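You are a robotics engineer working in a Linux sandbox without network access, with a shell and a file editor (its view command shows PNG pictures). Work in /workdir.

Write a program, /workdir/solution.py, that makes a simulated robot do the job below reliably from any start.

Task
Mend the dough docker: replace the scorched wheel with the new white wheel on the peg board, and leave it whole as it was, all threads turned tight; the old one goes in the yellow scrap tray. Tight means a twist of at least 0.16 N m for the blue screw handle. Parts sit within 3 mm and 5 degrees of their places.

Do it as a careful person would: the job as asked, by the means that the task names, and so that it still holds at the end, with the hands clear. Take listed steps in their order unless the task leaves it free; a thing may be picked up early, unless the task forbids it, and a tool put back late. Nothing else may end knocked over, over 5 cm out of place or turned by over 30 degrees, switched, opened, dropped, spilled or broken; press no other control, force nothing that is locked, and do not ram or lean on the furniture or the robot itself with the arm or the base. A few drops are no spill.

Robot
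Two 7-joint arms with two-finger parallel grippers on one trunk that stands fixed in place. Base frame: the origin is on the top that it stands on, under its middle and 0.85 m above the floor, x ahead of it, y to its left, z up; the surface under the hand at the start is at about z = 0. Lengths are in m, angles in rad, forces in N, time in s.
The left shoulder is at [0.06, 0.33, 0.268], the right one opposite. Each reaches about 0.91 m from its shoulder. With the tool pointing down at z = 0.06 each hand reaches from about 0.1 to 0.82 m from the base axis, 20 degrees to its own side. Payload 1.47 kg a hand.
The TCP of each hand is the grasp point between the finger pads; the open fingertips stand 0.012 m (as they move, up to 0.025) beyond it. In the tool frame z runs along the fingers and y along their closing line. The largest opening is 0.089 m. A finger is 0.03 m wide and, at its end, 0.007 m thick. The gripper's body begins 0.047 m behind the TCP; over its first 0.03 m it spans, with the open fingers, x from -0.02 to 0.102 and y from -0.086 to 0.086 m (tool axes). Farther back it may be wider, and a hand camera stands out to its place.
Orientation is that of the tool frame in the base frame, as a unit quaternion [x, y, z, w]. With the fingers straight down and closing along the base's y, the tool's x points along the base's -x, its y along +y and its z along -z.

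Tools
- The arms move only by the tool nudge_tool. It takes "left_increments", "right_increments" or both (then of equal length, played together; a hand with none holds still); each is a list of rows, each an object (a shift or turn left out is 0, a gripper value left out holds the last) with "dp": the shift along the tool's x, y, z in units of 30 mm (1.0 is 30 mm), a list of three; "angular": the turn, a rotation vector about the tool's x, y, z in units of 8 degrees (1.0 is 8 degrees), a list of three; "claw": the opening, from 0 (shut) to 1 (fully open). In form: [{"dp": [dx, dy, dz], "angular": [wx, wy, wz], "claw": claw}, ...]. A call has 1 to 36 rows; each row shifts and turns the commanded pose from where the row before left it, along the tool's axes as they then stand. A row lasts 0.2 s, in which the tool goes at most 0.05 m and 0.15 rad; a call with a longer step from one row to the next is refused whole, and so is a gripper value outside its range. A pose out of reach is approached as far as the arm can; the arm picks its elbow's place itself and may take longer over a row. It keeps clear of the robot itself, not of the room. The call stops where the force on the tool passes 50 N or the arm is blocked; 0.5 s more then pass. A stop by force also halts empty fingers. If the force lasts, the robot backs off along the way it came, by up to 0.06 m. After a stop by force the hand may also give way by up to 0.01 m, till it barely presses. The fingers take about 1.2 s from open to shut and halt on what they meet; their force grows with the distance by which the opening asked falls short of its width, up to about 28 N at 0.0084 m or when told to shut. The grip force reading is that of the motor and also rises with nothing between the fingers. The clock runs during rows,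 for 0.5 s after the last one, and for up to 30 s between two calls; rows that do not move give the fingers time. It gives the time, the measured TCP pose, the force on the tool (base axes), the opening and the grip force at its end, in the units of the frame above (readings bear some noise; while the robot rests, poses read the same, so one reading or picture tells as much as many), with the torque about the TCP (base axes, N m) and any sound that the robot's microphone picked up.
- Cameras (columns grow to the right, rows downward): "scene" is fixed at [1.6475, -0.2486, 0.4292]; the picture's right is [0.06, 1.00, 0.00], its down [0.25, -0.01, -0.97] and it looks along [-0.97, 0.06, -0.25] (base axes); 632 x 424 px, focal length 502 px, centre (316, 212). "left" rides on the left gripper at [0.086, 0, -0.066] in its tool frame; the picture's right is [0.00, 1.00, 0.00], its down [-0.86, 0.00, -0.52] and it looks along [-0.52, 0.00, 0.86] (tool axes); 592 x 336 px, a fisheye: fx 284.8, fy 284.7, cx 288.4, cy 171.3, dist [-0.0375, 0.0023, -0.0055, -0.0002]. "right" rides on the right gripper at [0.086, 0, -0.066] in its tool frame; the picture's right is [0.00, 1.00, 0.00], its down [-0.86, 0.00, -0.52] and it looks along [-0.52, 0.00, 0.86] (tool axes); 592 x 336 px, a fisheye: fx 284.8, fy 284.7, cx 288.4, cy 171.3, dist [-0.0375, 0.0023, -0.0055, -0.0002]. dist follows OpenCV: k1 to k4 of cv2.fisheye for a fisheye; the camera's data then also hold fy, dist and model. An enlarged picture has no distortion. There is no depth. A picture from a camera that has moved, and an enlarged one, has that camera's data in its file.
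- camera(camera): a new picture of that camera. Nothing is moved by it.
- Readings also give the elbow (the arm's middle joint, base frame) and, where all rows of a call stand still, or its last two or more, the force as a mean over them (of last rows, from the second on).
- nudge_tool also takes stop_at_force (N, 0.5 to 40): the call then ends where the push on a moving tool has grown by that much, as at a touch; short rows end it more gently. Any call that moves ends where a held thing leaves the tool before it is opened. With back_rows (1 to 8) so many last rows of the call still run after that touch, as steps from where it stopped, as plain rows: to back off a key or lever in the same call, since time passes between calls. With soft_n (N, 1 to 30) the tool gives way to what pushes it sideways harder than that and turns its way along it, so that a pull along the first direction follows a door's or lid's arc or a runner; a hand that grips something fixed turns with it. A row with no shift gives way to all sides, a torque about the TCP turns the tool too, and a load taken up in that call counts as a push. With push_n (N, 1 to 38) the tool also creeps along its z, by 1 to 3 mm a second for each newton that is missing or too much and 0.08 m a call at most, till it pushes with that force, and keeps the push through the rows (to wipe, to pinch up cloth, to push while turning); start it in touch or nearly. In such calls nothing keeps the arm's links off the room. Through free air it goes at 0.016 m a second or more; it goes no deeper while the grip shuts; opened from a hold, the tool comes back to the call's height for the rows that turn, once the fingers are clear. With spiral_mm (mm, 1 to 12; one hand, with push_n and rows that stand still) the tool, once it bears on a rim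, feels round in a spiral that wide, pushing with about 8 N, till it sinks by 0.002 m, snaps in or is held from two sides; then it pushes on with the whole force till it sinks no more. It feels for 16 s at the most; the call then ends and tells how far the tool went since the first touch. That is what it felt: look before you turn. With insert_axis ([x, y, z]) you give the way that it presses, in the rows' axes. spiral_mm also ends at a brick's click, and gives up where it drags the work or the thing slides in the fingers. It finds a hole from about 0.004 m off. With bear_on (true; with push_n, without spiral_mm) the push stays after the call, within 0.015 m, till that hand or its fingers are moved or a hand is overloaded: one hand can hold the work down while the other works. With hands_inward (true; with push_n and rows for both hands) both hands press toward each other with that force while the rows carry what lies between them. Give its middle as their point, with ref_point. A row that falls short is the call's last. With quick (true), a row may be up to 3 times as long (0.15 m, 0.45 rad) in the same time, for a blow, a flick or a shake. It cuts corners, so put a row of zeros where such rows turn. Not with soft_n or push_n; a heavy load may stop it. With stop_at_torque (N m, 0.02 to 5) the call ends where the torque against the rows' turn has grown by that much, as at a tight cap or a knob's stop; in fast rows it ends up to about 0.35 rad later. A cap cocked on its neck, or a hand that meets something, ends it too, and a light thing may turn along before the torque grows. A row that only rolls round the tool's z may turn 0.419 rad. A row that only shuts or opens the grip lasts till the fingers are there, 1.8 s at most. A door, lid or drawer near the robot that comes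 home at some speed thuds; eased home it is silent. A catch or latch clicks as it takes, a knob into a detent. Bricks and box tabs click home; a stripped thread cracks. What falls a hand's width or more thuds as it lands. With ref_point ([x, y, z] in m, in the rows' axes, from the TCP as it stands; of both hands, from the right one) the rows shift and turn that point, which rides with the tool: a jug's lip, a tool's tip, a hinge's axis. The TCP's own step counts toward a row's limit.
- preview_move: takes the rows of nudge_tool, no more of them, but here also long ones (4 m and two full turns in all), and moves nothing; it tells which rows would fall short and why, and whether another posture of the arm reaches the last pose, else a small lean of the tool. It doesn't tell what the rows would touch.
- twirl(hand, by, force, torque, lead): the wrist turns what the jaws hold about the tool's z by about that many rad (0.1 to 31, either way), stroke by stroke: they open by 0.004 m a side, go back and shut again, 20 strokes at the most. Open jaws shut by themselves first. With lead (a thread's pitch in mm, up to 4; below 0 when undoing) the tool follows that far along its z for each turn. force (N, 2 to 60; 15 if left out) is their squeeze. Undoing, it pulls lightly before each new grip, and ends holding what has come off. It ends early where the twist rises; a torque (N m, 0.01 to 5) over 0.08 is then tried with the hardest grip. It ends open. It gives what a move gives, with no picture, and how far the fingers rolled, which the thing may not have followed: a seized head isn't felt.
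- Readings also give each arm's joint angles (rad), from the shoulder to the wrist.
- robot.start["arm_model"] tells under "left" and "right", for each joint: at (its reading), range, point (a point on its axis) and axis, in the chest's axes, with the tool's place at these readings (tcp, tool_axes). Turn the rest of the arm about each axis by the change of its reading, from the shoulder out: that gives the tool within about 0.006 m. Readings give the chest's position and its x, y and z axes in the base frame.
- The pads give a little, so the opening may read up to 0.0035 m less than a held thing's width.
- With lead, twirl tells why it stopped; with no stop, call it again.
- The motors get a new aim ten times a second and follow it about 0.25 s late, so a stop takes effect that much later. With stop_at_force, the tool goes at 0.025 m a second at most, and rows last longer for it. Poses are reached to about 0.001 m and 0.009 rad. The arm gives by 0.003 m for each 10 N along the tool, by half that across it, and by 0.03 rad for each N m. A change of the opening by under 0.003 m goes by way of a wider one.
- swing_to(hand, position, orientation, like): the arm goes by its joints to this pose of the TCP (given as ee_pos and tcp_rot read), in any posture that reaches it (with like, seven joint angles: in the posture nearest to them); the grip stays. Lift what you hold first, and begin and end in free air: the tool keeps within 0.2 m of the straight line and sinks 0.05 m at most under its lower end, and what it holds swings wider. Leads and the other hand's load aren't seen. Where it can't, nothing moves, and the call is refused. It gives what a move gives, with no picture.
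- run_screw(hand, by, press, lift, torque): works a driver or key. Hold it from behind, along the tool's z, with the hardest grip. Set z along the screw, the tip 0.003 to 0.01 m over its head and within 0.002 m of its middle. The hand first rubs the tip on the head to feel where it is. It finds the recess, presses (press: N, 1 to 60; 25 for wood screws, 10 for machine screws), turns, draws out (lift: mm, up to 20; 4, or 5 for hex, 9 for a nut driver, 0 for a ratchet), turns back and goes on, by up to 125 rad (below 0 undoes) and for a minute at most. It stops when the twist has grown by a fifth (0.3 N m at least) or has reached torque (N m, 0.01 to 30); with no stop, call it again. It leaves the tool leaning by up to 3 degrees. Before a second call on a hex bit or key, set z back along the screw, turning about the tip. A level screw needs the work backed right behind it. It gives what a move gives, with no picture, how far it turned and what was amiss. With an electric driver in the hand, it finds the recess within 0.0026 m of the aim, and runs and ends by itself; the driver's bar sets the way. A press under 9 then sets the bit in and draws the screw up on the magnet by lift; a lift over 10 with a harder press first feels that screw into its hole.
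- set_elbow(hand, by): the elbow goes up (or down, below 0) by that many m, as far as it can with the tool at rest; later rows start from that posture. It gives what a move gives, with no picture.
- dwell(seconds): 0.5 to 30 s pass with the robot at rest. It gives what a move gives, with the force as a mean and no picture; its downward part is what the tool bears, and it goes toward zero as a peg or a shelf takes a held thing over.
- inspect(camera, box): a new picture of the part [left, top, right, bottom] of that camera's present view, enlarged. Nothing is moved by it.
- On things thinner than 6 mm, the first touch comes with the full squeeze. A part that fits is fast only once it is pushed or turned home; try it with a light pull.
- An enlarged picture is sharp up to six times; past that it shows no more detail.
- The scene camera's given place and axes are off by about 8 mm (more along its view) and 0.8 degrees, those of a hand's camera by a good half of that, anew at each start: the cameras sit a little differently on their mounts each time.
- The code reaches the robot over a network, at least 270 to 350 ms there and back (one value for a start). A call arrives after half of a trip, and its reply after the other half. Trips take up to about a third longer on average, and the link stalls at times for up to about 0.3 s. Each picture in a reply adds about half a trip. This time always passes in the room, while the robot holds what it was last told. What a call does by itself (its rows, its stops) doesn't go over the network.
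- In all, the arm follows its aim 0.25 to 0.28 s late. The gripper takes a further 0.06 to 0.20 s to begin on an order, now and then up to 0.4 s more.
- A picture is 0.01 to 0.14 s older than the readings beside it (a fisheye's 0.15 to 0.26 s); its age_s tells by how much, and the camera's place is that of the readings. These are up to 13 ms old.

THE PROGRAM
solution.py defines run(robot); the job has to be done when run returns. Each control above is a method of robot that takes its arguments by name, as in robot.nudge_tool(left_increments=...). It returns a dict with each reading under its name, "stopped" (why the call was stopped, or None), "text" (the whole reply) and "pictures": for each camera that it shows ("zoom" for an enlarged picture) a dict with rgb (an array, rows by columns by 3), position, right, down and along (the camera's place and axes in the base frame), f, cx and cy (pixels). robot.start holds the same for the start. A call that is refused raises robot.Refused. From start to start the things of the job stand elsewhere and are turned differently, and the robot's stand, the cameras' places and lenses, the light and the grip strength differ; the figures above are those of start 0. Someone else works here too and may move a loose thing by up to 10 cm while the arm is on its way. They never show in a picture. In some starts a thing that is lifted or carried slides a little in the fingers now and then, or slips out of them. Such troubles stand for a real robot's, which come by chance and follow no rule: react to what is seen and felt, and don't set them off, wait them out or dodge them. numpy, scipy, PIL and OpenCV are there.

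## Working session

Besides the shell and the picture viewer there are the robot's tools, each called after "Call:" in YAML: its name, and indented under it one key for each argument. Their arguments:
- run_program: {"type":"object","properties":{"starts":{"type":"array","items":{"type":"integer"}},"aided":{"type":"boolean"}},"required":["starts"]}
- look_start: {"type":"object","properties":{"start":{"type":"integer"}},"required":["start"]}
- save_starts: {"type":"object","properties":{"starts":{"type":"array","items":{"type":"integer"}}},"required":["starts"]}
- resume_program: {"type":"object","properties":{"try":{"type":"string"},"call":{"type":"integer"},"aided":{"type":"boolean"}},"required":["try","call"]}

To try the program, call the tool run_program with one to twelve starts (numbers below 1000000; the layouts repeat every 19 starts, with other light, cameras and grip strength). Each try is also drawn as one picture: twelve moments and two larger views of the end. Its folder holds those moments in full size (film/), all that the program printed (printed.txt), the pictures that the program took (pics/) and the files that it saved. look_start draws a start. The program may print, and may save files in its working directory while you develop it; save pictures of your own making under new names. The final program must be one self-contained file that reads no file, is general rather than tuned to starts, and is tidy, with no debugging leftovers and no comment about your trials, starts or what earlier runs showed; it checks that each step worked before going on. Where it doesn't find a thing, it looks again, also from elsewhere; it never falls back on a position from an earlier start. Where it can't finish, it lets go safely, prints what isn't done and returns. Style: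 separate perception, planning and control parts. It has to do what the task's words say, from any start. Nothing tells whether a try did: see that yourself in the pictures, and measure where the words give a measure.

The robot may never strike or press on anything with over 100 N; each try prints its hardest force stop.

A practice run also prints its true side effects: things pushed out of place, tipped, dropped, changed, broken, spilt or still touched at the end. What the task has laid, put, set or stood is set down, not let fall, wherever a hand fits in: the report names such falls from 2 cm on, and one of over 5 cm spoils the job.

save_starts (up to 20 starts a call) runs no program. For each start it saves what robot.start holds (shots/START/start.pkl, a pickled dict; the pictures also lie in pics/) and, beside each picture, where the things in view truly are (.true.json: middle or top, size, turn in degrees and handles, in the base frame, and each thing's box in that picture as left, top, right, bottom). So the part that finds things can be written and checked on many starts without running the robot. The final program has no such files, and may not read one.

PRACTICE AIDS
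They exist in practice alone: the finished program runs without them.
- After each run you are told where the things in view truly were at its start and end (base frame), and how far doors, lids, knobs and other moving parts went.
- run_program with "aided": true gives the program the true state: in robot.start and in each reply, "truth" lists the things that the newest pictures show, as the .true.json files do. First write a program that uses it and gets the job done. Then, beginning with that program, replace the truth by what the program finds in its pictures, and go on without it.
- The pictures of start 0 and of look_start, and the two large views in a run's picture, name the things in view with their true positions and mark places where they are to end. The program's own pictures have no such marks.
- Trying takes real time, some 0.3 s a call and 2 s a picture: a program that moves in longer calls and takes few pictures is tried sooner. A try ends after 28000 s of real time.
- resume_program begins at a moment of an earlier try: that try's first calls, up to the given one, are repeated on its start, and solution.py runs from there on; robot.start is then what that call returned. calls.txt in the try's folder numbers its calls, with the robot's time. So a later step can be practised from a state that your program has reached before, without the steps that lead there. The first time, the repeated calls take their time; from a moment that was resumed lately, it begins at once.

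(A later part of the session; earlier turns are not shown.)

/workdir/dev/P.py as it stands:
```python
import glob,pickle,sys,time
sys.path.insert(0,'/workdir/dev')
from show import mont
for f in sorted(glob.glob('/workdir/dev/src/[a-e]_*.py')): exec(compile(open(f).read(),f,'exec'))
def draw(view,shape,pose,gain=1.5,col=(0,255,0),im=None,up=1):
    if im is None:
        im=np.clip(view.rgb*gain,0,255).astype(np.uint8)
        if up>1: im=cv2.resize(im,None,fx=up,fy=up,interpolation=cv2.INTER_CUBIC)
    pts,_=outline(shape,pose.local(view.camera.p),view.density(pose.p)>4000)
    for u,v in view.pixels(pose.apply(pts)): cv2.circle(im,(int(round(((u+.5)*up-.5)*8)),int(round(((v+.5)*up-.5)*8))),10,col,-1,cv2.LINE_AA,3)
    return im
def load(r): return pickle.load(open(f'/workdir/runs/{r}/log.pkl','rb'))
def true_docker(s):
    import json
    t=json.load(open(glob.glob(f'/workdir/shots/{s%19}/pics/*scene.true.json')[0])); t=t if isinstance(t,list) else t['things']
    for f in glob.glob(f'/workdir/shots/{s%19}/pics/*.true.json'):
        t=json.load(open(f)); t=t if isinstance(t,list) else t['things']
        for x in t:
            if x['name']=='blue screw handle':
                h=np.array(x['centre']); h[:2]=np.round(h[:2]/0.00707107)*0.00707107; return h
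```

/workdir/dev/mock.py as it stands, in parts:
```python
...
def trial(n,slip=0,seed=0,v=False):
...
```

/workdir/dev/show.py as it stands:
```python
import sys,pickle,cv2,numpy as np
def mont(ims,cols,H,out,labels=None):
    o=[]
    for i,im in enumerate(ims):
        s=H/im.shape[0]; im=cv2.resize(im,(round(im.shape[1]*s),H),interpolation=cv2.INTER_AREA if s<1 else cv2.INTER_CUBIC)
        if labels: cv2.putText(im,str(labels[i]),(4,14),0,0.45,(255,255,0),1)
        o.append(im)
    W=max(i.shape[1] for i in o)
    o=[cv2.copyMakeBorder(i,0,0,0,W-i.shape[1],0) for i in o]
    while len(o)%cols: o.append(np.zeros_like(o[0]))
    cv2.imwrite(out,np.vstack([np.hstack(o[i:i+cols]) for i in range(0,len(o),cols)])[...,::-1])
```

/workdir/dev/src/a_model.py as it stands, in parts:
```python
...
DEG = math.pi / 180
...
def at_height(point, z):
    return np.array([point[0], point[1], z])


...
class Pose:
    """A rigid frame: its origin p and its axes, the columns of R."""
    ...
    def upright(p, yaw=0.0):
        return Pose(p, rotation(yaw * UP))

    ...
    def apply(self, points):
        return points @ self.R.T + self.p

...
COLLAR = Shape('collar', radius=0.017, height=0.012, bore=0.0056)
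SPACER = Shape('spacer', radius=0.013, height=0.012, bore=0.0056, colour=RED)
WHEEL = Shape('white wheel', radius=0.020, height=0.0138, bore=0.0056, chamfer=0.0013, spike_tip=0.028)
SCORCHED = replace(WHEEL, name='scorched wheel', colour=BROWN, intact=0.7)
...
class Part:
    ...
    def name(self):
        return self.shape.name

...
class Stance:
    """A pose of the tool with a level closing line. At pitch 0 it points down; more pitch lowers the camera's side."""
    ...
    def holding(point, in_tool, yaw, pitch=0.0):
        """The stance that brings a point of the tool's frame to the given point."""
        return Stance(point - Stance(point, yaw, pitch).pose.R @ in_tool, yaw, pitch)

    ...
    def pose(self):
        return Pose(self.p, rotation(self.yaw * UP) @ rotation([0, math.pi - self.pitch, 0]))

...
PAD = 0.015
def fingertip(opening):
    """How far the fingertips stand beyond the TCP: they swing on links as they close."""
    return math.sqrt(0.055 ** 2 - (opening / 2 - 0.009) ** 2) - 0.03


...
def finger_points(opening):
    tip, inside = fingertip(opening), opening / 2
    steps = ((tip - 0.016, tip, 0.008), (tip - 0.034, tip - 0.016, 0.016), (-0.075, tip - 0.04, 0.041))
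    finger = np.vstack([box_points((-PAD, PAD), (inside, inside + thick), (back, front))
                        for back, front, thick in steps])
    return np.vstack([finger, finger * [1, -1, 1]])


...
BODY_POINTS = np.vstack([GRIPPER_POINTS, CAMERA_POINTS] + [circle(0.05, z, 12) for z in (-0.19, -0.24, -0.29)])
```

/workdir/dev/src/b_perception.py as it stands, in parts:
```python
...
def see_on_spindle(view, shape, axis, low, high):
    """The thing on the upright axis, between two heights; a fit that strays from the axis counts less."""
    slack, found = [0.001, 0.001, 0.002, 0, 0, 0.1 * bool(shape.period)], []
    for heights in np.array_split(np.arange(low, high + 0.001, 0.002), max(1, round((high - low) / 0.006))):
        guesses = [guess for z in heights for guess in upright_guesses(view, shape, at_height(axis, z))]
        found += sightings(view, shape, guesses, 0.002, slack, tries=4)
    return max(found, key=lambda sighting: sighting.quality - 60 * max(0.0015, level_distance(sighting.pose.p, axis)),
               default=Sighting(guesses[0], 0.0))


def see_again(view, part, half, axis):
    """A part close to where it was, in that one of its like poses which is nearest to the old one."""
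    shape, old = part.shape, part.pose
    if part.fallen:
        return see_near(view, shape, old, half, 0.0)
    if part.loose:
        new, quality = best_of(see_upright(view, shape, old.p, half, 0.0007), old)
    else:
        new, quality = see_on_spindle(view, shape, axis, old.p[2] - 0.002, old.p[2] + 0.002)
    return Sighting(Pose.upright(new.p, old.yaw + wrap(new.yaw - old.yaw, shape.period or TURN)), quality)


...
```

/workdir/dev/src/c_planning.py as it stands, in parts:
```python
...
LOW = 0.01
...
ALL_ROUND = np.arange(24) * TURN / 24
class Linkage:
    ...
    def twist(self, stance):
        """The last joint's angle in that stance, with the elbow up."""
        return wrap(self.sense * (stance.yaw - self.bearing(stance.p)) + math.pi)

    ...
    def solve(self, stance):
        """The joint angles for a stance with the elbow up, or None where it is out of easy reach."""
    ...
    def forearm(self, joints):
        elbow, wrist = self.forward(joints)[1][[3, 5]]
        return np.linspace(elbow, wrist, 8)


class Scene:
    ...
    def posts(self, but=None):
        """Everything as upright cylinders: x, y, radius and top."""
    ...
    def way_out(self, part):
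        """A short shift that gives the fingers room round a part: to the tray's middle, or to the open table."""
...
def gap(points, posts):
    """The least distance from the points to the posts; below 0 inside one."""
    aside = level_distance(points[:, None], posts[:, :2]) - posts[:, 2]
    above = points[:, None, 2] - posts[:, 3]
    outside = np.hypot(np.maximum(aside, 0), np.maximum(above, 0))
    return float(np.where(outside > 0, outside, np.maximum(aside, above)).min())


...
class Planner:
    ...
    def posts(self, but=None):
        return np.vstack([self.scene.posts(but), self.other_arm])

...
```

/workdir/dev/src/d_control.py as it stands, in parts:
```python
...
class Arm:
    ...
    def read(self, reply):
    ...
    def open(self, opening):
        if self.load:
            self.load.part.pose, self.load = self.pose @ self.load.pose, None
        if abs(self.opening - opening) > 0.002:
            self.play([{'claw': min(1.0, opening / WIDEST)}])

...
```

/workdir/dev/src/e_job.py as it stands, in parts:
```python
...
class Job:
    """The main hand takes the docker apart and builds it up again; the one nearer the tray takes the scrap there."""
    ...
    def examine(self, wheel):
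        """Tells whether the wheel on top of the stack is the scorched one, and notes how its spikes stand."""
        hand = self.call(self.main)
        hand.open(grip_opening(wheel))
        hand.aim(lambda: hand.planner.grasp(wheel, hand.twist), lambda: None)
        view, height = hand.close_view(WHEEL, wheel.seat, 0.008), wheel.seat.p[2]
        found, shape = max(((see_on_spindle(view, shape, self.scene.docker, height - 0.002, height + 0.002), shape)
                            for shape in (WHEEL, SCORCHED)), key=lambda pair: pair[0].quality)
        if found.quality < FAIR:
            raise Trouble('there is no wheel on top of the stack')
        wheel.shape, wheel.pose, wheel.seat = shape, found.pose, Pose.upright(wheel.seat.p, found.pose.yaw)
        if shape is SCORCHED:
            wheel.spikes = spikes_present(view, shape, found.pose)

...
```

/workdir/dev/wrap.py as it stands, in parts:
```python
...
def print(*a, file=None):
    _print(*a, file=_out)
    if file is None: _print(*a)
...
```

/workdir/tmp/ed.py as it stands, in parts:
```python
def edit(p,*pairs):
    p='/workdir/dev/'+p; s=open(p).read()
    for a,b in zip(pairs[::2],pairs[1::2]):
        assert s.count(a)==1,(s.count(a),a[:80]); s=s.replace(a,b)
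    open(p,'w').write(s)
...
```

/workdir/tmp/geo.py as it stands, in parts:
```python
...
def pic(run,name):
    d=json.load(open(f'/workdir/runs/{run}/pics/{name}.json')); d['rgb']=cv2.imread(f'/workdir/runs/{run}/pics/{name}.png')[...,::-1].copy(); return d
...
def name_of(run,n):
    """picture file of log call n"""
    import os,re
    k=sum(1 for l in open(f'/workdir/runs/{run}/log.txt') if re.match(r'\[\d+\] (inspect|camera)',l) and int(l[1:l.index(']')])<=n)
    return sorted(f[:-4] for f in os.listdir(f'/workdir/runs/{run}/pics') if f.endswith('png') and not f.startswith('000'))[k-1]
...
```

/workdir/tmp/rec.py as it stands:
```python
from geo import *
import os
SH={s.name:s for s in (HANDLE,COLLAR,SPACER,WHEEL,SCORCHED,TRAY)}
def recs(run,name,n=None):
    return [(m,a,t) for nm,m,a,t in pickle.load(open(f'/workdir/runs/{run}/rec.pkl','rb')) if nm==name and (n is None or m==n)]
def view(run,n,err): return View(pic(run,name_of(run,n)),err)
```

```bash
cd /workdir/tmp; cat ed.py; cat reg.py; cat cmp.py; sed -n 1,400p ../dev/mock.py
```

```text
def edit(p,*pairs):
    p='/workdir/dev/'+p; s=open(p).read()
    for a,b in zip(pairs[::2],pairs[1::2]):
        assert s.count(a)==1,(s.count(a),a[:80]); s=s.replace(a,b)
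    open(p,'w').write(s)
def between(p,a,b,new):
    p='/workdir/dev/'+p; s=open(p).read(); assert s.count(a)==1,(s.count(a),a); i=s.index(a); j=s.index(b,i+1) if b else len(s); open(p,'w').write(s[:i]+new+s[j:])
import sys
from rec import *
src=sys.argv[1]; G={}
for f in sorted(glob.glob(f'{src}/[a-b]_*.py')): exec(compile(open(f).read(),f,'exec'),G)
S={s.name:s for s in (G[k] for k in 'HANDLE COLLAR SPACER WHEEL SCORCHED'.split())}
out={}
t0=time.time()
for run in sorted(os.listdir('/workdir/runs')):
    if run[:3] not in sys.argv[3].split(',') or not os.path.exists(f'/workdir/runs/{run}/rec.pkl'): continue
    for nm,n,a,t in pickle.load(open(f'/workdir/runs/{run}/rec.pkl','rb')):
        if nm=='see_on_spindle':
            v=G['View'](pic(run,name_of(run,n)),a[0]); f=G[nm](v,S[a[1]],*a[2:]); key=(run,n,a[1],'spindle')
        elif nm=='see_again' and a[1][3] and abs(a[1][2][2,2])>0.99:
            v=G['View'](pic(run,name_of(run,n)),a[0]); f=G[nm](v,G['Part'](S[a[1][0]],G['Pose'](a[1][1],a[1][2]),loose=True),*a[2:]); key=(run,n,a[1][0],'loose')
        else: continue
        out[key]=(f.quality,f.pose.p,f.pose.yaw)
pickle.dump(out,open(sys.argv[2],'wb')); print(len(out),time.time()-t0)
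import pickle,numpy as np,collections
o,n=(pickle.load(open(f,'rb')) for f in ('old.pkl','new.pkl'))
g=collections.defaultdict(list)
for k in n:
    if k in o:
        g[k[2:]].append((o[k][0],n[k][0]))
        if abs(o[k][0]-n[k][0])>0.08 or 0<n[k][0]<0.6: print(k[0][-2:],k[1:],round(o[k][0],2),round(n[k][0],2),np.round((n[k][1]-o[k][1])*1e3,1),round(np.degrees(n[k][2])))
for k,v in g.items():
    v=np.array(v); v=v[v[:,1]>0]; print(k,len(v),np.round(np.percentile(v[:,0],[0,10,50]),2),np.round(np.percentile(v[:,1],[0,10,50]),2))
import P, json, random, traceback
from P import *
class Refused(Exception): pass
class T:
    def __init__(s,shape,pose): s.shape,s.pose=shape,pose
class Mock:
    Refused=Refused
    def __init__(s,n,slip=0,seed=0,verbose=False):
        s.start=pickle.load(open(f'/workdir/shots/{n}/start.pkl','rb')); s.v=verbose; s.rng=np.random.default_rng(seed); s.slip=slip
        s.d=true_docker(n); st=s.start
        chest=Pose(st['chest position'],np.array(st['chest axes']).T)
        s.L={a:Linkage(st['arm_model'][a],chest) for a in('left','right')}
        s.pose={a:Pose(st[a+'_ee_pos'],Rotation.from_quat(st[a+'_tcp_rot']).as_matrix()) for a in s.L}
        s.q={a:np.array(st[a+'_joint angles']) for a in s.L}; s.w={a:0.089 for a in s.L}; s.held={a:None for a in s.L}
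        tr=[x for f in glob.glob(f'/workdir/shots/{n}/pics/*.true.json') for x in json.load(open(f))['things']]
        nw=[x for x in tr if x['name']=='white wheel' and x['centre'][2]<0.05][0]
        s.things=[T(sh,Pose.upright(at_height(s.d,z),135*DEG)) for sh,z in ((HANDLE,HANDLE_HEIGHT),)+STACK[:3]+((SCORCHED,0.1823),)]
        s.things+=[T(WHEEL,Pose.upright(nw['centre'],nw['yaw']*DEG)),T(TRAY,Pose.upright(at_height(s.d+[0.134,-0.149,0],0.0125),135*DEG))]
        s.board=np.array(nw['centre']); s.turns=6.0; s.clock=0; s.calls=0; s.pics=0; s.tq=0; s.short=0; s.swings=0; s.drops=[]
    def reply(s,stopped=None,**k):
        r=dict(stopped=stopped,**k); s.calls+=1
        for a in s.L:
            r.update({a+'_ee_pos':s.pose[a].p,a+'_tcp_rot':Rotation.from_matrix(s.pose[a].R).as_quat(),a+'_joint angles':s.q[a].copy(),a+'_gripper_width':s.w[a],a+'_contact_force':[0,0,0],a+'_torque':[0,0,s.tq]})
        return r
    def floor(s,t):
        p=t.pose.p
        if level_distance(p,s.d)<0.004:
            if t.shape is HANDLE: return 0.237 if s.turns<=0 else 0
            return max([0.1754]+[o.pose.p[2]+o.shape.height/2 for o in s.things if o is not t and level_distance(o.pose.p,s.d)<0.004 and o.pose.p[2]<p[2]])
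        return 0.004 if level_distance(p,s.things[-1].pose.p)<0.04 else 0
    def nudge_tool(s,left_increments=None,right_increments=None,**k):
        a='left' if left_increments else 'right'; rows=left_increments or right_increments; assert 1<=len(rows)<=36; s.clock+=0.85
        for row in rows:
            dp=np.array(row.get('dp',[0,0,0]))*0.03; w=np.array(row.get('angular',[0,0,0]))*8*DEG
            assert np.linalg.norm(dp)<=0.05 and (np.linalg.norm(w)<=0.15 or (np.linalg.norm(w[:2])<1e-9 and abs(w[2])<=0.419)),(dp,w)
        for row in rows:
            dp=np.array(row.get('dp',[0,0,0]))*0.03; w=np.array(row.get('angular',[0,0,0]))*8*DEG; s.clock+=0.2
            old=s.pose[a]; new=old@Pose(dp,rotation(w)); st=Stance.of(new); L=s.L[a]
            if np.any(dp) or np.any(w):
                q7=s.q[a][6]+wrap(L.twist(st)-s.q[a][6]); q=L.solve(Stance(st.p,st.yaw,st.pitch))
                if q is None:
                    lim=L.limits.copy(); L.limits=lim*[[1],[1],[1],[1],[1],[1],[9]]; q=L.solve(st); L.limits=lim
                    if q is None: print('   (hard reach',a,np.round(st.p,3),round(st.yaw/DEG),round(st.pitch/DEG),')') if s.v else 0; s.short+=0.01; q=s.q[a].copy(); q[6]=q7
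                q[6]=q7+wrap(q[6]-q7)
                if abs(q[6])>3.05: s.short+=1; return s.reply(**{a+' hand out of reach':1})
                h=s.held[a]
                if h:
                    t,rel=h; np_=new@rel; threaded=t.shape is HANDLE and level_distance(t.pose.p,s.d)<0.004 and t.pose.p[2]<0.2755
                    if threaded:
                        dy=wrap(np_.yaw-t.pose.yaw); 
                        if s.turns>0 and abs(dy)<1e-3 and np_.p[2]>t.pose.p[2]+5e-4: assert 'stop_at_force' in k; return s.reply('force')
                        s.turns=max(0,s.turns-dy/TURN); s.tq=0.28*(s.turns>5.99)
                    low=np_.apply(t.shape.corners)[:,2].min()
                    if np_.p[2]<t.pose.p[2]-1e-4 and low<s.floor(t)-0.0005 and not (threaded and abs(dy)>1e-3):
                        assert 'stop_at_force' in k,('crash',t.shape.name,np_.p,low); return s.reply('force')
                    t.pose=np_
                s.pose[a]=new; s.q[a]=q
                low=new.apply(np.vstack([finger_points(s.w[a]),BODY_POINTS]))[:,2].min()
                if low<-0.002:
                    assert 'stop_at_force' in k,('table',low); return s.reply('force')
                if h and s.tq and 'stop_at_torque' in k and dy<0: return s.reply('torque')
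                if h and np.linalg.norm(dp)>0.015 and s.rng.random()<s.slip:
                    s.held[a]=None; s.w[a]=0
                    while True:
                        p=t.pose.p+s.rng.normal(0,0.04,3)
                        if (p-s.d)[:2]@[.707,.707]<0.06 and level_distance(p,s.d)>0.04+t.shape.reach*(3 if t.shape is HANDLE else 1) and all(level_distance(p,o.pose.p)>o.shape.reach+t.shape.reach+0.01 for o in s.things if o is not t): break
                    t.pose=Pose.on_side(at_height(p,t.shape.width/2),s.rng.uniform(0,TURN)) if (t.shape is HANDLE or s.rng.random()<0.6) and not t.shape.spike_tip else Pose.upright(at_height(p,t.shape.height/2),s.rng.uniform(0,TURN))
                    s.drops.append((t.shape.name,np.round(p[:2]-s.d[:2],2).tolist(),round(heading(t.pose.R[:,2])/DEG) if t.pose.tilt>1 else None)); return s.reply('the held thing left the tool')
            if 'claw' in row:
                s.clock+=0.8
                if row['claw']==0:
                    t=min(s.things[:-1],key=lambda t:np.linalg.norm(t.pose.p-new.apply(np.array([0,0,0.02]))))
                    if np.linalg.norm(t.pose.p-new.p)<0.04: s.held[a]=(t,new.inverse()@t.pose); s.w[a]=t.shape.width
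                    else: s.w[a]=0
                else:
                    if s.held[a]:
                        t=s.held[a][0]
                        if t.shape is HANDLE and t.pose.tilt>80*DEG: t.pose=Pose.on_side(at_height(t.pose.p,.013),heading(t.pose.R[:,2]))
                        elif level_distance(t.pose.p,s.d)>0.004:
                            assert t.pose.tilt<(8 if t.shape is HANDLE else 51)*DEG and (t.shape is not HANDLE or t.pose.R[2,2]>0)
                            t.pose=Pose.upright(at_height(t.pose.p,s.floor(t)+t.shape.height/2),t.pose.yaw)
                            if s.v: print('   put',t.shape.name,np.round(t.pose.p,3),a,round(Stance.of(new).yaw/DEG),round(Stance.of(new).pitch/DEG))
                    s.held[a]=None; s.w[a]=row['claw']*0.089; s.tq=0
        return s.reply()
    def swing_to(s,hand,position,orientation,like):
        s.pose[hand]=Pose(position,Rotation.from_quat(orientation).as_matrix()); s.q[hand]=np.array(like); s.clock+=2; s.swings+=1
        if s.held[hand]: s.held[hand][0].pose=s.pose[hand]@s.held[hand][1]
        return s.reply()
    def pic(s,a):
        p=dict(s.start['pictures'][a]); m=Pose(s.start[a+'_ee_pos'],Rotation.from_quat(s.start[a+'_tcp_rot']).as_matrix()).inverse()@Camera(p,np.zeros(6)).given; c=s.pose[a]@m
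        p.update(position=c.p,right=c.R[:,0],down=c.R[:,1],along=c.R[:,2]); s.pics+=1; return p
    def camera(s,camera): return dict(pictures={camera:s.pic(camera)})
    def inspect(s,camera,box): assert 0<=box[0]<box[2]<=592 and 0<=box[1]<box[3]<=336,box; return dict(pictures=dict(zoom=s.pic(camera)))
def patch(m):
    def sightings(view,shape,guesses,half,slack,axes=None,places=3,tries=2):
        o=[]
        for t in m.things:
            if t.shape==shape and view.shows(t.pose.p) and (t.pose.tilt>1)==(guesses[0].tilt>1) and any(level_distance(t.pose.p,g.p)<half*1.2+0.002 and abs(t.pose.p[2]-g.p[2])<0.005 for g in guesses):
                o.append(Sighting(Pose.upright(t.pose.p,t.pose.yaw%(shape.period or 1)) if t.pose.tilt<1 else Pose.on_side(t.pose.p,heading(t.pose.R[:,2])%math.pi),0.8))
        return o
    P.sightings=sightings
    def near(view,shape,pose,half=0,depth=0):
        t=[t for t in m.things if t.shape==shape and np.linalg.norm(t.pose.p-pose.p)<0.015 and view.shows(t.pose.p)]
        return Sighting(Pose(t[0].pose.p,pose.R),0.8) if t else Sighting(pose,0)
    P.see_near=near
    P.see_any_way=lambda view,shape,point,half: best_of(P.see_dropped(view,shape,point,half),Pose.upright(point))
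    def in_hand(view,shape,tool,exp):
        rel=[h for h in m.held.values() if h][0][1]; assert view.shows((tool@rel).p); return Sighting(exp,0.8)
    P.see_in_hand=in_hand
    P.calibrated=lambda views,shape,pose,slack:(Sighting(min((t.pose for t in m.things),key=lambda p:np.linalg.norm(p.p-pose.p)),0.8),np.zeros(6))
    P.spikes_present=lambda v,sh,pose:np.array([round((a*DEG-pose.yaw)/(30*DEG))%12 for a in (45,105,135,225,255,315)])
    P.shows_hole=lambda v,sh,pose: sh is not HANDLE or m.things[0].pose.local(v.camera.p)[2]<0
    P.is_bare_round=lambda *a:True
    def bare(view,pts):
        g=pts[...,:2]; br=m.d[:2]+[-0.198,-0.212]; u=np.array([math.cos(147*DEG),math.sin(147*DEG)])
        b=view.shows(pts)&((g-m.d[:2])@[.707,.707]<0.08)&(np.linalg.norm(g-br-np.clip((g-br)@u,-.105,.105)[...,None]*u,axis=-1)>0.03)
        for p,r in [(m.d,0.07),(m.board,0.055),(m.things[-1].pose.p,0.08),([0,0],0.08),([.06,.33],0.09),([.06,-.33],0.09)]: b&=level_distance(pts,p)>r
        return b
    P.looks_bare=bare
def trial(n,slip=0,seed=0,v=False):
    m=Mock(n,slip,seed,v); patch(m); t=time.time()
    import io,contextlib
    buf=io.StringIO()
    with contextlib.redirect_stdout(sys.stdout if v else buf):
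        try: P.run(m)
        except Exception: print(traceback.format_exc(limit=-3))
    out=[l for l in buf.getvalue().split('\n') if l and 'slipped' not in l]
    print(n,seed,f'sim {m.clock:.0f} calls {m.calls} pics {m.pics} swings {m.swings} short {m.short:.2f} cpu {time.time()-t:.0f}',m.drops,out)
if __name__=='__main__':
    a=sys.argv
    if a[1]=='v': trial(int(a[2]),float(a[3]),int(a[4]),True)
    else:
        for n in range(int(a[1]),int(a[2])): trial(n%19,float(a[3]),n)
```

```bash
cd /workdir/tmp; cat ../dev/wrap.py; cat > e.py <<'EOF'
from ed import *
edit('src/b_perception.py',
"""    slack, found = [0.001, 0.001, 0.002, 0, 0, 0.1 * bool(shape.period)], []
""",
"""    slack, found = [0.001, 0.001, min(0.002, high - low), 0, 0, 0.1 * bool(shape.period)], []
""",
'''    """A part close to where it was, in that one of its like poses which is nearest to the old one."""
''',
'''    """A part close to where it was, in that one of its like poses which is nearest to the old one.

    A broken outline tells little about depth, so such a wheel near its seat is taken to be at the seat's height.
    """
''',
"""    else:
        new, quality = see_on_spindle(view, shape, axis, old.p[2] - 0.002, old.p[2] + 0.002)
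""",
"""    elif shape.intact < 1 and old.p[2] < part.seat.p[2] + 0.007:
        new, quality = see_on_spindle(view, shape, axis, part.seat.p[2], part.seat.p[2])
    else:
        new, quality = see_on_spindle(view, shape, axis, old.p[2] - 0.002, old.p[2] + 0.002)
""")
edit('src/e_job.py',
"""        found, shape = max(((see_on_spindle(view, shape, self.scene.docker, height - 0.002, height + 0.002), shape)
""",
"""        found, shape = max(((see_on_spindle(view, shape, self.scene.docker, height, height), shape)
""")
EOF
python3 e.py
cat > t30.py <<'EOF'
import sys
from rec import *
G={}
for f in sorted(glob.glob('../dev/src/[a-b]_*.py')): exec(compile(open(f).read(),f,'exec'),G)
S={s.name:s for s in (G[k] for k in 'HANDLE COLLAR SPACER WHEEL SCORCHED'.split())}
for run in sorted(os.listdir('/workdir/runs')):
    if run[:3]!='014': continue
    o=[]
    for nm,n,a,t in pickle.load(open(f'/workdir/runs/{run}/rec.pkl','rb')):
        if nm=='see_on_spindle' and 'wheel' in a[1] and a[4]-a[3]<0.005:
            v=G['View'](pic(run,name_of(run,n)),a[0]); mid=(a[3]+a[4])/2; z=0.1823 if mid<0.195 else 0.2081
            f=G[nm](v,S[a[1]],a[2],z,z); 
            o.append(f"{n}{a[1][0]}:{f.quality:.2f}/{G['level_distance'](f.pose.p,a[2])*1e3:.1f}/{np.degrees(f.pose.yaw)%30:.0f}")
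    print(run[-2:],' '.join(o))
EOF
python3 t30.py
```

```text
# ---- development logging only ----
import sys, time, traceback, pickle
_out = None
_truth = []
_n = [0]
_rec = []
def _log(*a): print(*a, file=_out)
def _r(v, k=4): return ' '.join(f'{x:.{k}f}' for x in np.ravel(v))
_NAMES = {'handle': 'blue screw handle', 'collar': 'steel collar', 'spacer': 'red spacer', 'scrap tray': 'yellow scrap tray'}
def _vs(shape, pose):
    c = [t for t in _truth if t['name'] == _NAMES.get(shape.name, shape.name) and 'centre' in t]
    if not c: return ''
    t = min(c, key=lambda t: np.linalg.norm(t['centre'] - pose.p))
    return f"err {_r((pose.p - t['centre']) * 1e3, 1)} yaw {wrap(pose.yaw - t['yaw'] * DEG, shape.period or TURN) / DEG:.0f} ttilt {t.get('tilt')}"
def _show(shape, s, frame=None):
    p = frame @ s.pose if frame else s.pose
    return f'{shape.name} q {s.quality:.2f} p {_r(s.pose.p)} tilt {p.tilt / DEG:.1f} yaw {p.yaw / DEG:.0f} {_vs(shape, p)}'
class _Robot:
    def __init__(s, robot):
        s._r = robot; s.start = robot.start; s.Refused = robot.Refused; s.t0 = time.time(); s.clock = 0
        _truth[:] = robot.start.get('truth') or []
    def __getattr__(s, name):
        def call(**k):
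            t = time.time()
            try: r = getattr(s._r, name)(**k)
            except s.Refused as e:
                _log('REFUSED', name, e); raise
            _n[0] += 1
            if r.get('truth'): _truth[:] = r['truth']
            if name in ('camera', 'inspect'):
                _log(f'[{_n[0]}] {name} {k}'); return r
            a = k.get('hand') or ('left' if 'left_increments' in k else 'right')
            rows = k.get(a + '_increments', [])
            st = Stance.of(Pose(r[a + '_ee_pos'], Rotation.from_quat(r[a + '_tcp_rot']).as_matrix()))
            fn = [f.name for f in traceback.extract_stack()[-6:-1] if f.name not in ('play', 'call', 'inner', '<lambda>', '_nudge')]
            extra = [l[:150] for l in r['text'].split('\n') if not l.startswith(('left_', 'right_', 'chest', 'clock', 'stopped')) and 'joints allow' not in l and 'truth' not in l[:8]]
            _log(f"[{_n[0]}] {time.time() - s.t0:.0f}/{r['clock']:.0f} {a[0]} {'.'.join(fn[-2:])} n{len(rows)} p {_r(st.p)} y{st.yaw / DEG:.0f} p{st.pitch / DEG:.0f} w {r[a + '_gripper_width']:.4f} f {_r(r.get(a + '_mean force', r[a + '_contact_force']), 1)} tz {r[a + '_torque'][2]:.2f} q {_r(r[a + '_joint angles'], 1)}",
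                 'STOP ' + r['stopped'].split(':')[0][11:17] + r['stopped'].split(':')[-1][:28] if r['stopped'] else '', extra or '')
            return r
        return call
def _patch(name, report, when=None):
    f = globals()[name]
    def inner(*a, **k):
        if when and not when(*a, **k): return f(*a, **k)
        t = time.process_time(); r = f(*a, **k)
        _log(f'    {name} {time.process_time() - t:.1f}s', report(r, *a, **k))
        _rec.append((name, _n[0], [x.error if isinstance(x, View) else None if isinstance(x, list) else (x.p, x.R) if isinstance(x, Pose) else x.name if isinstance(x, Shape) else (x.name, x.pose.p, x.pose.R, x.loose) if isinstance(x, Part) else x for x in a], list(_truth)))
        if len(_rec) % 10 == 0: pickle.dump(_rec, open('rec.pkl', 'wb'))
        return r
    globals()[name] = inner
_patch('see_again', lambda r, v, part, *a: _show(part.shape, r))
_patch('see_in_hand', lambda r, v, sh, tool, exp: _show(sh, r, tool) + f' slid {_r((r.pose.p - exp.p) * 1e3, 1)}')
_patch('see_on_spindle', lambda r, v, sh, *a: _show(sh, r))
_patch('see_dropped', lambda r, v, sh, *a: [_show(sh, x) for x in r[:4]])
_patch('see_upright', lambda r, v, sh, p, half, *a: [_show(sh, x) for x in r[:2]] if half > 0.05 else '')
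_patch('calibrated', lambda r, v, sh, *a: _show(sh, r[0]) + f' cam {_r(r[1][:3] * 1e3, 1)} {_r(r[1][3:] / DEG, 2)}')
_patch('spikes_present', lambda r, v, sh, pose: [round(pose.yaw / DEG + 30 * k) % 360 for k in r])
_patch('shows_hole', lambda r, *a: r)
_patch('sightings', lambda r, v, sh, *a, **k: [_show(sh, x) for x in r[:1]], lambda v, sh, *a, **k: sh is TRAY)
_patch('see_any_way', lambda r, v, sh, *a: _show(sh, r))
_patch('is_bare_round', lambda r, *a: r)
def _method(cls, name):
    f = getattr(cls, name)
    def inner(self, *a, **k):
        _log(f'== {name}', *[x.name for x in a if hasattr(x, 'name')])
        return f(self, *a, **k)
    setattr(cls, name, inner)
for _m in 'survey examine move park put_in_tray put_on_spindle recover search let_go calibrate'.split(): _method(Job, _m)
for _m in 'take unscrew screw tighten stretch'.split(): _method(Hand, _m)
_print = print
def print(*a, file=None):
    _print(*a, file=_out)
    if file is None: _print(*a)
_run = run
def run(robot):
    global _out
    _out = open('log.txt', 'w', buffering=1)
    r = _Robot(robot)
    try: _run(r)
    except Exception: print(traceback.format_exc(limit=-4))
    pickle.dump(_rec, open('rec.pkl', 'wb'))
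    print(f'{_n[0]} calls, {time.time() - r.t0:.0f} s')
39 99w:0.73/0.3/17 99s:0.00/0.0/0 101w:0.72/0.3/17 141w:0.00/0.0/0 141s:0.62/0.4/17 149s:0.63/0.4/17 195w:0.72/0.9/15 234w:0.74/0.6/18
40 89w:0.72/0.1/18 89s:0.00/0.0/0 91w:0.73/0.0/18 128w:0.00/0.0/0 128s:0.63/0.2/18 136s:0.72/0.7/18 176w:0.72/0.4/18 217w:0.71/0.9/18
41 100w:0.77/0.3/17 100s:0.00/0.0/0 102w:0.77/0.1/17 140w:0.00/0.0/0 140s:0.69/0.1/17 148s:0.71/0.4/17 194w:0.69/0.5/17 238w:0.70/0.9/17
42 91w:0.75/0.2/17 91s:0.00/0.0/0 93w:0.74/0.2/17 129w:0.00/0.0/0 129s:0.64/0.1/17 137s:0.70/0.2/18 176w:0.72/0.6/18 179w:0.72/0.5/17 192w:0.71/0.1/17 232w:0.72/0.6/17
43 88w:0.74/0.4/17 88s:0.00/0.0/0 89w:0.74/0.3/17 129w:0.00/0.0/0 129s:0.61/0.6/16 137s:0.63/0.8/16 177w:0.69/0.2/16 209w:0.69/0.8/17
44 92w:0.73/0.3/16 92s:0.00/0.0/0 93w:0.71/0.4/16 133w:0.00/0.0/0 133s:0.65/0.6/16 141s:0.69/1.2/16 177w:0.71/0.6/16 214w:0.70/0.9/16
45 86w:0.71/0.3/17 86s:0.00/0.0/0 88w:0.72/0.4/17 129w:0.00/0.0/0 129s:0.65/0.3/17 137s:0.72/0.0/17 176w:0.66/0.4/19 179w:0.67/0.6/19 195w:0.68/0.6/17 248w:0.75/0.8/18
46 86w:0.65/0.4/17 86s:0.00/0.0/0 88w:0.64/0.2/17 129w:0.00/0.0/0 129s:0.64/0.1/17 137s:0.59/0.2/17
47 95w:0.66/0.3/16 95s:0.00/0.0/0 96w:0.66/0.3/16 141w:0.00/0.0/0 141s:0.71/0.5/16 149s:0.52/0.5/19 195w:0.70/1.3/15 232w:0.67/1.2/16
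48 90w:0.74/0.2/17 90s:0.00/0.0/0 92w:0.75/0.2/17 137w:0.00/0.0/0 137s:0.61/0.7/17 145s:0.72/0.8/17 187w:0.73/0.5/17 222w:0.73/0.5/17
49 97w:0.71/0.5/18 97s:0.00/0.0/0 99w:0.71/0.3/18 139w:0.00/0.0/0 139s:0.66/0.4/18 147s:0.24/3.2/22 228w:0.71/0.5/15 272w:0.73/0.4/18
50 101w:0.71/0.2/17 101s:0.00/0.0/0 103w:0.71/0.1/17 141w:0.00/0.0/0 141s:0.71/0.2/17 149s:0.71/0.9/17 193w:0.69/0.3/18 235w:0.66/0.4/19
```

```bash
cd /workdir/tmp; cat > e.py <<'EOF'
from ed import *
edit('src/b_perception.py',
"min(0.002, high - low)", "0.002",
"""    elif shape.intact < 1 and old.p[2] < part.seat.p[2] + 0.007:
        new, quality = see_on_spindle(view, shape, axis, part.seat.p[2], part.seat.p[2])
    else:
        new, quality = see_on_spindle(view, shape, axis, old.p[2] - 0.002, old.p[2] + 0.002)
""",
"""    else:
        leeway = 0.002 if shape.intact == 1 else 0.004
        new, quality = see_on_spindle(view, shape, axis, old.p[2] - leeway, old.p[2] + leeway)
        if shape.intact < 1 and new.p[2] < part.seat.p[2] + 0.007:
            new = Pose(part.seat.p, new.R)
""",
"so such a wheel near its seat is taken to be at the seat's height.", "so such a wheel close to its seat is taken to be in it.")
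edit('src/e_job.py',
"""self.scene.docker, height, height), shape)
""",
"""self.scene.docker, height - 0.002, height + 0.002), shape)
""",
"""        wheel.shape, wheel.pose, wheel.seat = shape, found.pose, Pose.upright(wheel.seat.p, found.pose.yaw)
""",
"""        wheel.shape = shape
        wheel.pose = wheel.seat = Pose(wheel.seat.p, found.pose.R)
""")
EOF
python3 e.py; cd ../dev; cat P.py | head -20; ./build.sh; (OMP_NUM_THREADS=1 python3 mock.py 0 10 0 > ../tmp/m1.txt &  OMP_NUM_THREADS=1 python3 mock.py 10 19 0 > ../tmp/m2.txt; wait); cat ../tmp/m1.txt ../tmp/m2.txt
```

```text
import glob,pickle,sys,time
sys.path.insert(0,'/workdir/dev')
from show import mont
for f in sorted(glob.glob('/workdir/dev/src/[a-e]_*.py')): exec(compile(open(f).read(),f,'exec'))
def draw(view,shape,pose,gain=1.5,col=(0,255,0),im=None,up=1):
    if im is None:
        im=np.clip(view.rgb*gain,0,255).astype(np.uint8)
        if up>1: im=cv2.resize(im,None,fx=up,fy=up,interpolation=cv2.INTER_CUBIC)
    pts,_=outline(shape,pose.local(view.camera.p),view.density(pose.p)>4000)
    for u,v in view.pixels(pose.apply(pts)): cv2.circle(im,(int(round(((u+.5)*up-.5)*8)),int(round(((v+.5)*up-.5)*8))),10,col,-1,cv2.LINE_AA,3)
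    return im
def load(r): return pickle.load(open(f'/workdir/runs/{r}/log.pkl','rb'))
def true_docker(s):
    import json
    t=json.load(open(glob.glob(f'/workdir/shots/{s%19}/pics/*scene.true.json')[0])); t=t if isinstance(t,list) else t['things']
    for f in glob.glob(f'/workdir/shots/{s%19}/pics/*.true.json'):
        t=json.load(open(f)); t=t if isinstance(t,list) else t['things']
        for x in t:
            if x['name']=='blue screw handle':
                h=np.array(x['centre']); h[:2]=np.round(h[:2]/0.00707107)*0.00707107; return h
1854 solution.py
0 0 sim 514 calls 194 pics 50 swings 7 short 0.00 cpu 16 [] ['The docker is mended.']
1 1 sim 514 calls 194 pics 50 swings 7 short 0.00 cpu 16 [] ['The docker is mended.']
2 2 sim 520 calls 194 pics 50 swings 7 short 0.00 cpu 18 [] ['The docker is mended.']
3 3 sim 515 calls 194 pics 50 swings 7 short 0.00 cpu 16 [] ['The docker is mended.']
4 4 sim 520 calls 194 pics 50 swings 7 short 0.00 cpu 18 [] ['The docker is mended.']
5 5 sim 513 calls 194 pics 50 swings 7 short 0.00 cpu 14 [] ['The docker is mended.']
6 6 sim 515 calls 195 pics 50 swings 7 short 0.00 cpu 16 [] ['The docker is mended.']
7 7 sim 515 calls 195 pics 51 swings 7 short 0.00 cpu 18 [] ['The docker is mended.']
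8 8 sim 519 calls 194 pics 50 swings 7 short 0.01 cpu 19 [] ['The docker is mended.']
9 9 sim 509 calls 194 pics 50 swings 7 short 0.00 cpu 15 [] ['The docker is mended.']
10 10 sim 518 calls 194 pics 50 swings 7 short 0.01 cpu 20 [] ['The docker is mended.']
11 11 sim 511 calls 194 pics 50 swings 7 short 0.00 cpu 14 [] ['The docker is mended.']
12 12 sim 520 calls 194 pics 50 swings 7 short 0.00 cpu 21 [] ['The docker is mended.']
13 13 sim 515 calls 194 pics 50 swings 7 short 0.00 cpu 14 [] ['The docker is mended.']
14 14 sim 519 calls 194 pics 50 swings 7 short 0.01 cpu 19 [] ['The docker is mended.']
15 15 sim 510 calls 194 pics 50 swings 7 short 0.00 cpu 16 [] ['The docker is mended.']
16 16 sim 512 calls 194 pics 50 swings 7 short 0.00 cpu 19 [] ['The docker is mended.']
17 17 sim 517 calls 194 pics 50 swings 7 short 0.00 cpu 22 [] ['The docker is mended.']
18 18 sim 510 calls 194 pics 50 swings 7 short 0.00 cpu 15 [] ['The docker is mended.']
```

```bash
cd /workdir/dev; (OMP_NUM_THREADS=1 timeout 560 python3 mock.py 100 118 0.02 > ../tmp/m1.txt &  OMP_NUM_THREADS=1 timeout 560 python3 mock.py 118 136 0.02 > ../tmp/m2.txt; wait); cat ../tmp/m1.txt ../tmp/m2.txt | cut -c1-330
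```

```text
5 100 sim 557 calls 212 pics 58 swings 7 short 0.00 cpu 20 [('white wheel', [-0.12, -0.01], None), ('white wheel', [-0.07, -0.0], None)] ['The docker is mended.']
6 101 sim 515 calls 195 pics 50 swings 7 short 0.00 cpu 18 [] ['The docker is mended.']
7 102 sim 403 calls 154 pics 49 swings 7 short 0.00 cpu 19 [('collar', [-0.05, -0.02], 54)] ['Stopped: neither hand can grip the collar. Not done: putting the new wheel and the other rings on; screwing the handle tight.']
8 103 sim 569 calls 212 pics 58 swings 7 short 0.01 cpu 27 [('white wheel', [-0.07, -0.04], None), ('spacer', [-0.2, 0.06], -53)] ['The docker is mended.']
9 104 sim 509 calls 194 pics 50 swings 7 short 0.00 cpu 21 [] ['The docker is mended.']
10 105 sim 854 calls 317 pics 116 swings 11 short 0.06 cpu 41 [('scorched wheel', [0.01, -0.22], None), ('spacer', [0.07, -0.04], -73), ('white wheel', [-0.26, 0.06], None), ('handle', [-0.13, -0.04], 101), ('handle', [-0.19, -0.15], -53), ('handle', [-0.08, -0.03], -4)] ['The docker is mended.']
11 106 sim 539 calls 204 pics 56 swings 7 short 0.00 cpu 15 [('collar', [-0.23, 0.02], 141)] ['The docker is mended.']
12 107 sim 672 calls 253 pics 82 swings 7 short 0.00 cpu 25 [('collar', [-0.21, 0.11], None), ('collar', [-0.19, 0.06], 118), ('handle', [-0.12, -0.11], -43)] ['The docker is mended.']
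13 108 sim 515 calls 194 pics 50 swings 7 short 0.00 cpu 15 [] ['The docker is mended.']
14 109 sim 985 calls 359 pics 139 swings 11 short 0.06 cpu 51 [('spacer', [-0.26, -0.05], None), ('scorched wheel', [-0.01, -0.14], None), ('spacer', [-0.17, -0.04], 120), ('handle', [0.07, -0.05], 88), ('handle', [-0.13, -0.06], -167), ('handle', [-0.13, -0.11], 143), ('handle', [-0.15, -0.08], 174), ('handle', [-0.14, -0.06], 
15 110 sim 599 calls 223 pics 66 swings 7 short 0.00 cpu 35 [('handle', [-0.1, -0.02], 152)] ['The docker is mended.']
16 111 sim 538 calls 204 pics 54 swings 7 short 0.00 cpu 21 [('white wheel', [-0.26, 0.08], None)] ['The docker is mended.']
17 112 sim 648 calls 242 pics 75 swings 7 short 0.00 cpu 34 [('handle', [-0.14, 0.15], 94), ('white wheel', [-0.08, -0.02], None), ('collar', [-0.09, 0.02], None), ('handle', [-0.15, 0.04], 102)] ['The docker is mended.']
18 113 sim 539 calls 205 pics 56 swings 7 short 0.00 cpu 19 [('scorched wheel', [0.25, -0.17], None)] ['The docker is mended.']
0 114 sim 459 calls 170 pics 61 swings 7 short 0.00 cpu 22 [('handle', [-0.13, -0.05], -1), ('collar', [-0.2, -0.01], -100), ('white wheel', [-0.14, 0.01], None), ('spacer', [-0.05, -0.02], 56)] ['Stopped: neither hand can grip the spacer. Not done: putting the new wheel and the other rings on; screwing the handle tight.']
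1 115 sim 590 calls 223 pics 65 swings 7 short 0.00 cpu 19 [('handle', [-0.12, -0.03], 78), ('collar', [-0.14, 0.0], None)] ['The docker is mended.']
2 116 sim 469 calls 183 pics 51 swings 5 short 0.04 cpu 38 [('collar', [-0.31, -0.1], -1), ('white wheel', [-0.24, 0.18], None), ('spacer', [-0.23, 0.08], -26), ('scorched wheel', [0.25, -0.17], None)] ['Trying again: the fingers do not come to bear on the scorched wheel.', 'Trying again: the fingers do not come to bear on the s
3 117 sim 711 calls 265 pics 91 swings 8 short 0.00 cpu 29 [('handle', [-0.16, -0.1], -121), ('handle', [-0.12, -0.06], 168), ('handle', [-0.07, -0.07], -9)] ['The docker is mended.']
4 118 sim 600 calls 224 pics 67 swings 7 short 0.00 cpu 25 [('spacer', [-0.1, -0.15], 52), ('handle', [-0.16, -0.09], -4)] ['The docker is mended.']
5 119 sim 591 calls 223 pics 65 swings 7 short 0.00 cpu 23 [('handle', [-0.07, -0.11], -43), ('spacer', [-0.28, 0.04], None), ('collar', [-0.06, -0.08], None)] ['The docker is mended.']
6 120 sim 802 calls 300 pics 108 swings 8 short 0.02 cpu 59 [('spacer', [-0.14, -0.05], 163), ('collar', [0.01, 0.07], 62), ('handle', [-0.01, -0.1], -81), ('handle', [-0.03, -0.09], -161)] ['The docker is mended.']
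7 121 sim 709 calls 266 pics 89 swings 7 short 0.09 cpu 31 [('scorched wheel', [0.1, -0.04], None), ('spacer', [-0.14, -0.03], 162), ('handle', [-0.2, 0.03], 124), ('spacer', [-0.14, -0.01], -97)] ['The docker is mended.']
8 122 sim 519 calls 194 pics 50 swings 7 short 0.01 cpu 19 [] ['The docker is mended.']
9 123 sim 659 calls 251 pics 78 swings 7 short 0.00 cpu 23 [('collar', [-0.03, -0.08], None), ('white wheel', [-0.27, 0.16], None), ('white wheel', [-0.26, 0.1], None), ('scorched wheel', [0.01, -0.23], None), ('collar', [-0.05, -0.1], 27)] ['The docker is mended.']
10 124 sim 596 calls 222 pics 63 swings 7 short 0.01 cpu 25 [('spacer', [-0.01, -0.09], -93), ('white wheel', [-0.2, 0.06], None), ('white wheel', [-0.16, 0.02], None)] ['The docker is mended.']
11 125 sim 600 calls 223 pics 63 swings 7 short 0.00 cpu 22 [('collar', [-0.11, -0.02], 9), ('scorched wheel', [0.03, -0.08], None), ('white wheel', [-0.13, 0.04], None)] ['The docker is mended.']
12 126 sim 668 calls 244 pics 77 swings 7 short 0.11 cpu 35 [('handle', [-0.08, -0.1], 64), ('scorched wheel', [-0.02, -0.11], None), ('scorched wheel', [0.05, -0.24], None), ('white wheel', [-0.11, 0.0], None)] ['The docker is mended.']
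13 127 sim 831 calls 304 pics 114 swings 7 short 0.00 cpu 62 [('scorched wheel', [0.04, -0.06], None), ('white wheel', [-0.22, 0.04], None), ('handle', [-0.09, -0.04], -2), ('handle', [-0.18, -0.14], -178), ('handle', [-0.09, -0.04], 150), ('handle', [-0.15, -0.12], -156)] ['The docker is mended.']
14 128 sim 663 calls 246 pics 77 swings 7 short 0.05 cpu 40 [('white wheel', [-0.2, 0.09], None), ('scorched wheel', [-0.08, -0.12], None), ('scorched wheel', [0.01, -0.18], None), ('spacer', [0.0, 0.08], 89)] ['The docker is mended.']
15 129 sim 510 calls 194 pics 50 swings 7 short 0.00 cpu 16 [] ['The docker is mended.']
16 130 sim 642 calls 243 pics 76 swings 7 short 0.00 cpu 21 [('handle', [-0.1, -0.1], 150), ('scorched wheel', [0.23, -0.24], None), ('spacer', [-0.13, -0.01], -13)] ['The docker is mended.']
17 131 sim 580 calls 215 pics 62 swings 7 short 0.07 cpu 30 [('white wheel', [-0.1, -0.1], None), ('scorched wheel', [0.01, -0.08], None)] ['The docker is mended.']
18 132 sim 537 calls 203 pics 54 swings 7 short 0.00 cpu 17 [('collar', [-0.06, -0.09], 98)] ['The docker is mended.']
0 133 sim 549 calls 204 pics 54 swings 7 short 0.00 cpu 23 [('scorched wheel', [0.01, -0.1], None)] ['The docker is mended.']
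1 134 sim 602 calls 225 pics 66 swings 7 short 0.00 cpu 34 [('scorched wheel', [-0.06, -0.08], None), ('white wheel', [-0.08, 0.01], None), ('white wheel', [-0.07, 0.02], None)] ['The docker is mended.']
2 135 sim 572 calls 224 pics 66 swings 7 short 0.00 cpu 26 [('spacer', [-0.1, 0.04], None), ('scorched wheel', [0.01, -0.09], None), ('collar', [0.01, -0.07], 26)] ['Trying again: the fingers do not come to bear on the collar.', 'Trying again: the fingers do not come to bear on the collar.', 'Trying again: the fingers do not com
```

```bash
cd /workdir/tmp; cat dbg2.py; cat > t31.py <<'EOF'
import sys; sys.path.insert(0,'/workdir/dev')
import mock, P
from P import *
orig=P.Job.make_room
def mr(self,part):
    sc=self.scene; way=sc.way_out(part); print('part',part.pose.p,'docker',sc.docker,'way',way,'board',sc.board,[ (o.name,np.round(o.pose.p,3)) for o in sc.parts if o.loose])
    for h in self.hands:
        pl=h.planner; top=at_height(part.pose.p, part.pose.apply(part.shape.corners)[:, 2].max()); posts=pl.posts(but=part)
        for pitch in np.radians([0,-15,-30,-45,-60]):
            o=[]
            for yaw in ALL_ROUND[::2]:
                st=Stance.holding(top, [PAD * np.sign(pitch), 0, fingertip(0.0)], yaw, pitch)
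                body,tips=st.pose.apply(BODY_POINTS),st.pose.apply(finger_points(0))
                j=h.linkage.solve(st)
                o.append(f"{gap(body,posts)*1e3:.0f}/{gap(tips,posts[posts[:,3]>LOW])*1e3:.0f}/{'-' if j is None else round(gap(h.linkage.forearm(j),posts[3:])*1e3)}{'t'*(abs(h.linkage.twist(st))>145*DEG)}")
            print(h.name[0],round(pitch/DEG),' '.join(o))
    return orig(self,part)
P.Job.make_room=mr
mock.trial(102%19,0.02,102,True)
EOF
cd ../dev; python3 ../tmp/t31.py | tail -22
```

```text
import sys; sys.path.insert(0,'/workdir/dev')
import mock, P
from P import *
seed=int(sys.argv[1])
_t=P.Job.taker
cnt=[0]
def taker(self,part,liked):
    r=_t(self,part,liked)
    if part.fallen or r is None:
        cnt[0]+=1
        if cnt[0]<int(sys.argv[2]):
            g=r and r.planner.grasp(part,r.twist)
            print('  taker',part.name,np.round(part.pose.p,3),'axis',round(heading(part.pose.R[:,2])/DEG),r and (r.name,round(g.yaw/DEG),round(g.pitch/DEG)),'docker',np.round(self.scene.docker[:2],3),'board',np.round(self.scene.board[:2],3),[(o.name[:6],np.round(o.pose.p[:2],3).tolist()) for o in self.scene.parts if o.loose and o is not part] if r is None else '')
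    return r
P.Job.taker=taker
mock.trial(seed%19,0.02,seed,True)
   put handle [ 0.27  -0.06   0.037] left -135 0
   put collar [0.3   0.07  0.006] left -120 0
   put white wheel [ 0.38  -0.12   0.007] left -150 0
   put spacer [0.22  0.06  0.006] left -150 0
   put scorched wheel [ 0.565 -0.128  0.011] right -45 0
Trying again: the collar slipped out of the left hand.
part [ 0.37751914 -0.00280981  0.017     ] docker [0.43133527 0.02121321 0.2665    ] way [-0.03616305 -0.01709484  0.        ] board [0.26  0.209 0.027] [('scorched wheel', array([ 0.565, -0.128,  0.011])), ('collar', array([ 0.378, -0.003,  0.017])), ('handle', array([ 0.27 , -0.06 ,  0.037]))]
Traceback (most recent call last):
  File "/workdir/dev/src/e_job.py", line 250, in retry
    return attempt()
  File "/workdir/dev/src/e_job.py", line 274, in attempt
    self.make_room(part)
    ~~~~~~~~~~~~~~^^^^^^
  File "/workdir/dev/../tmp/t31.py", line 15, in mr
    o.append(f"{gap(body,posts)*1e3:.0f}/{gap(tips,posts[posts[:,3]>LOW])*1e3:.0f}/{'-' if j is None else round(gap(h.linkage.forearm(j),posts[3:])*1e3)}{'t'*(abs(h.linkage.twist(st))>145*DEG)}")
                                                                                                                                                          ~~~^^~~~~~~~~~~~~~~~~~~~~~~~~~~~~~~~~~
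TypeError: can't multiply sequence by non-int of type 'numpy.bool'

7 102 sim 398 calls 152 pics 49 swings 6 short 0.00 cpu 17 [('collar', [-0.05, -0.02], 54)] []
```

```bash
cd /workdir/dev; sed -i "s/'t'\*(abs(h.linkage.twist(st))>145\*DEG)/'t'*int(abs(h.linkage.twist(st))>145*DEG)/" ../tmp/t31.py; python3 ../tmp/t31.py | tail -14
```

```text
Trying again: the collar slipped out of the left hand.
part [ 0.37751914 -0.00280981  0.017     ] docker [0.43133527 0.02121321 0.2665    ] way [-0.03616305 -0.01709484  0.        ] board [0.26  0.209 0.027] [('scorched wheel', array([ 0.565, -0.128,  0.011])), ('collar', array([ 0.378, -0.003,  0.017])), ('handle', array([ 0.27 , -0.06 ,  0.037]))]
l 0 -25/4/112 -22/8/112 -19/2/113 -24/-13/113 -22/-10/113 -21/-8/112 -23/4/112 -26/8/112 -19/2/112 -24/-13/112 -22/-10/112t -21/-8/112t
l -15 -24/-1/85 -24/4/94 -27/-6/110 -27/-16/131 -25/-11/145 -17/-12/142 -27/-6/133 -27/-6/127 -19/-7/118 -27/-15/107 -25/-11/-t -22/-18/87t
l -30 -20/-24/67 -24/-18/75 -27/-22/104 -27/-16/137 -19/-11/161 -6/-0/133 -27/-4/150 -27/-3/153 -19/-2/145 -1/-7/126 -25/-11/-t -21/-22/-t
l -45 -18/-25/75 -24/-23/85 -27/-22/113 -20/-16/141 5/-7/151 -6/4/155 -8/0/178 -3/1/188 -11/2/141 -0/4/122 -2/-11/-t -21/-22/-t
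l -60 -28/-25/76 -26/-22/117 -19/-22/137 -0/-16/162 6/2/- 15/8/- -5/6/200 -10/8/154 -23/6/88 -11/8/66 5/-7/-t -6/-22/-t
r 0 -25/4/131 -22/8/131t -19/2/131t -24/-13/131 -22/-10/131 -21/-8/131 -23/4/131 -26/8/131 -19/2/131 -24/-13/131 -22/-10/131 -21/-8/131
r -15 -24/-1/102 -24/4/96t -27/-6/-t -27/-16/110 -25/-11/125 -17/-12/141 -27/-6/155 -27/-6/166 -19/-7/168 -27/-15/155 -25/-11/136 -22/-18/117
r -30 -20/-24/80 -24/-18/-t -27/-22/-t -27/-16/104 -19/-11/133 -6/-0/156 -27/-4/168 -27/-3/164 -19/-2/174 -1/-7/164 -25/-11/140 -21/-22/109
r -45 -18/-25/89 -24/-23/-t -27/-22/-t -20/-16/127 5/-7/146 -6/4/182 -8/0/189 -3/1/178 -11/2/176 -0/4/176 -2/-11/156 -21/-22/126
r -60 -28/-25/109 -26/-22/35t -19/-22/-t -7/-16/72 -18/2/94 15/8/159 -5/6/184 -10/8/- -4/6/- 11/8/205 5/-7/184 -6/-22/154
Stopped: neither hand can grip the collar. Not done: putting the new wheel and the other rings on; screwing the handle tight.
7 102 sim 403 calls 154 pics 49 swings 7 short 0.00 cpu 16 [('collar', [-0.05, -0.02], 54)] []
```

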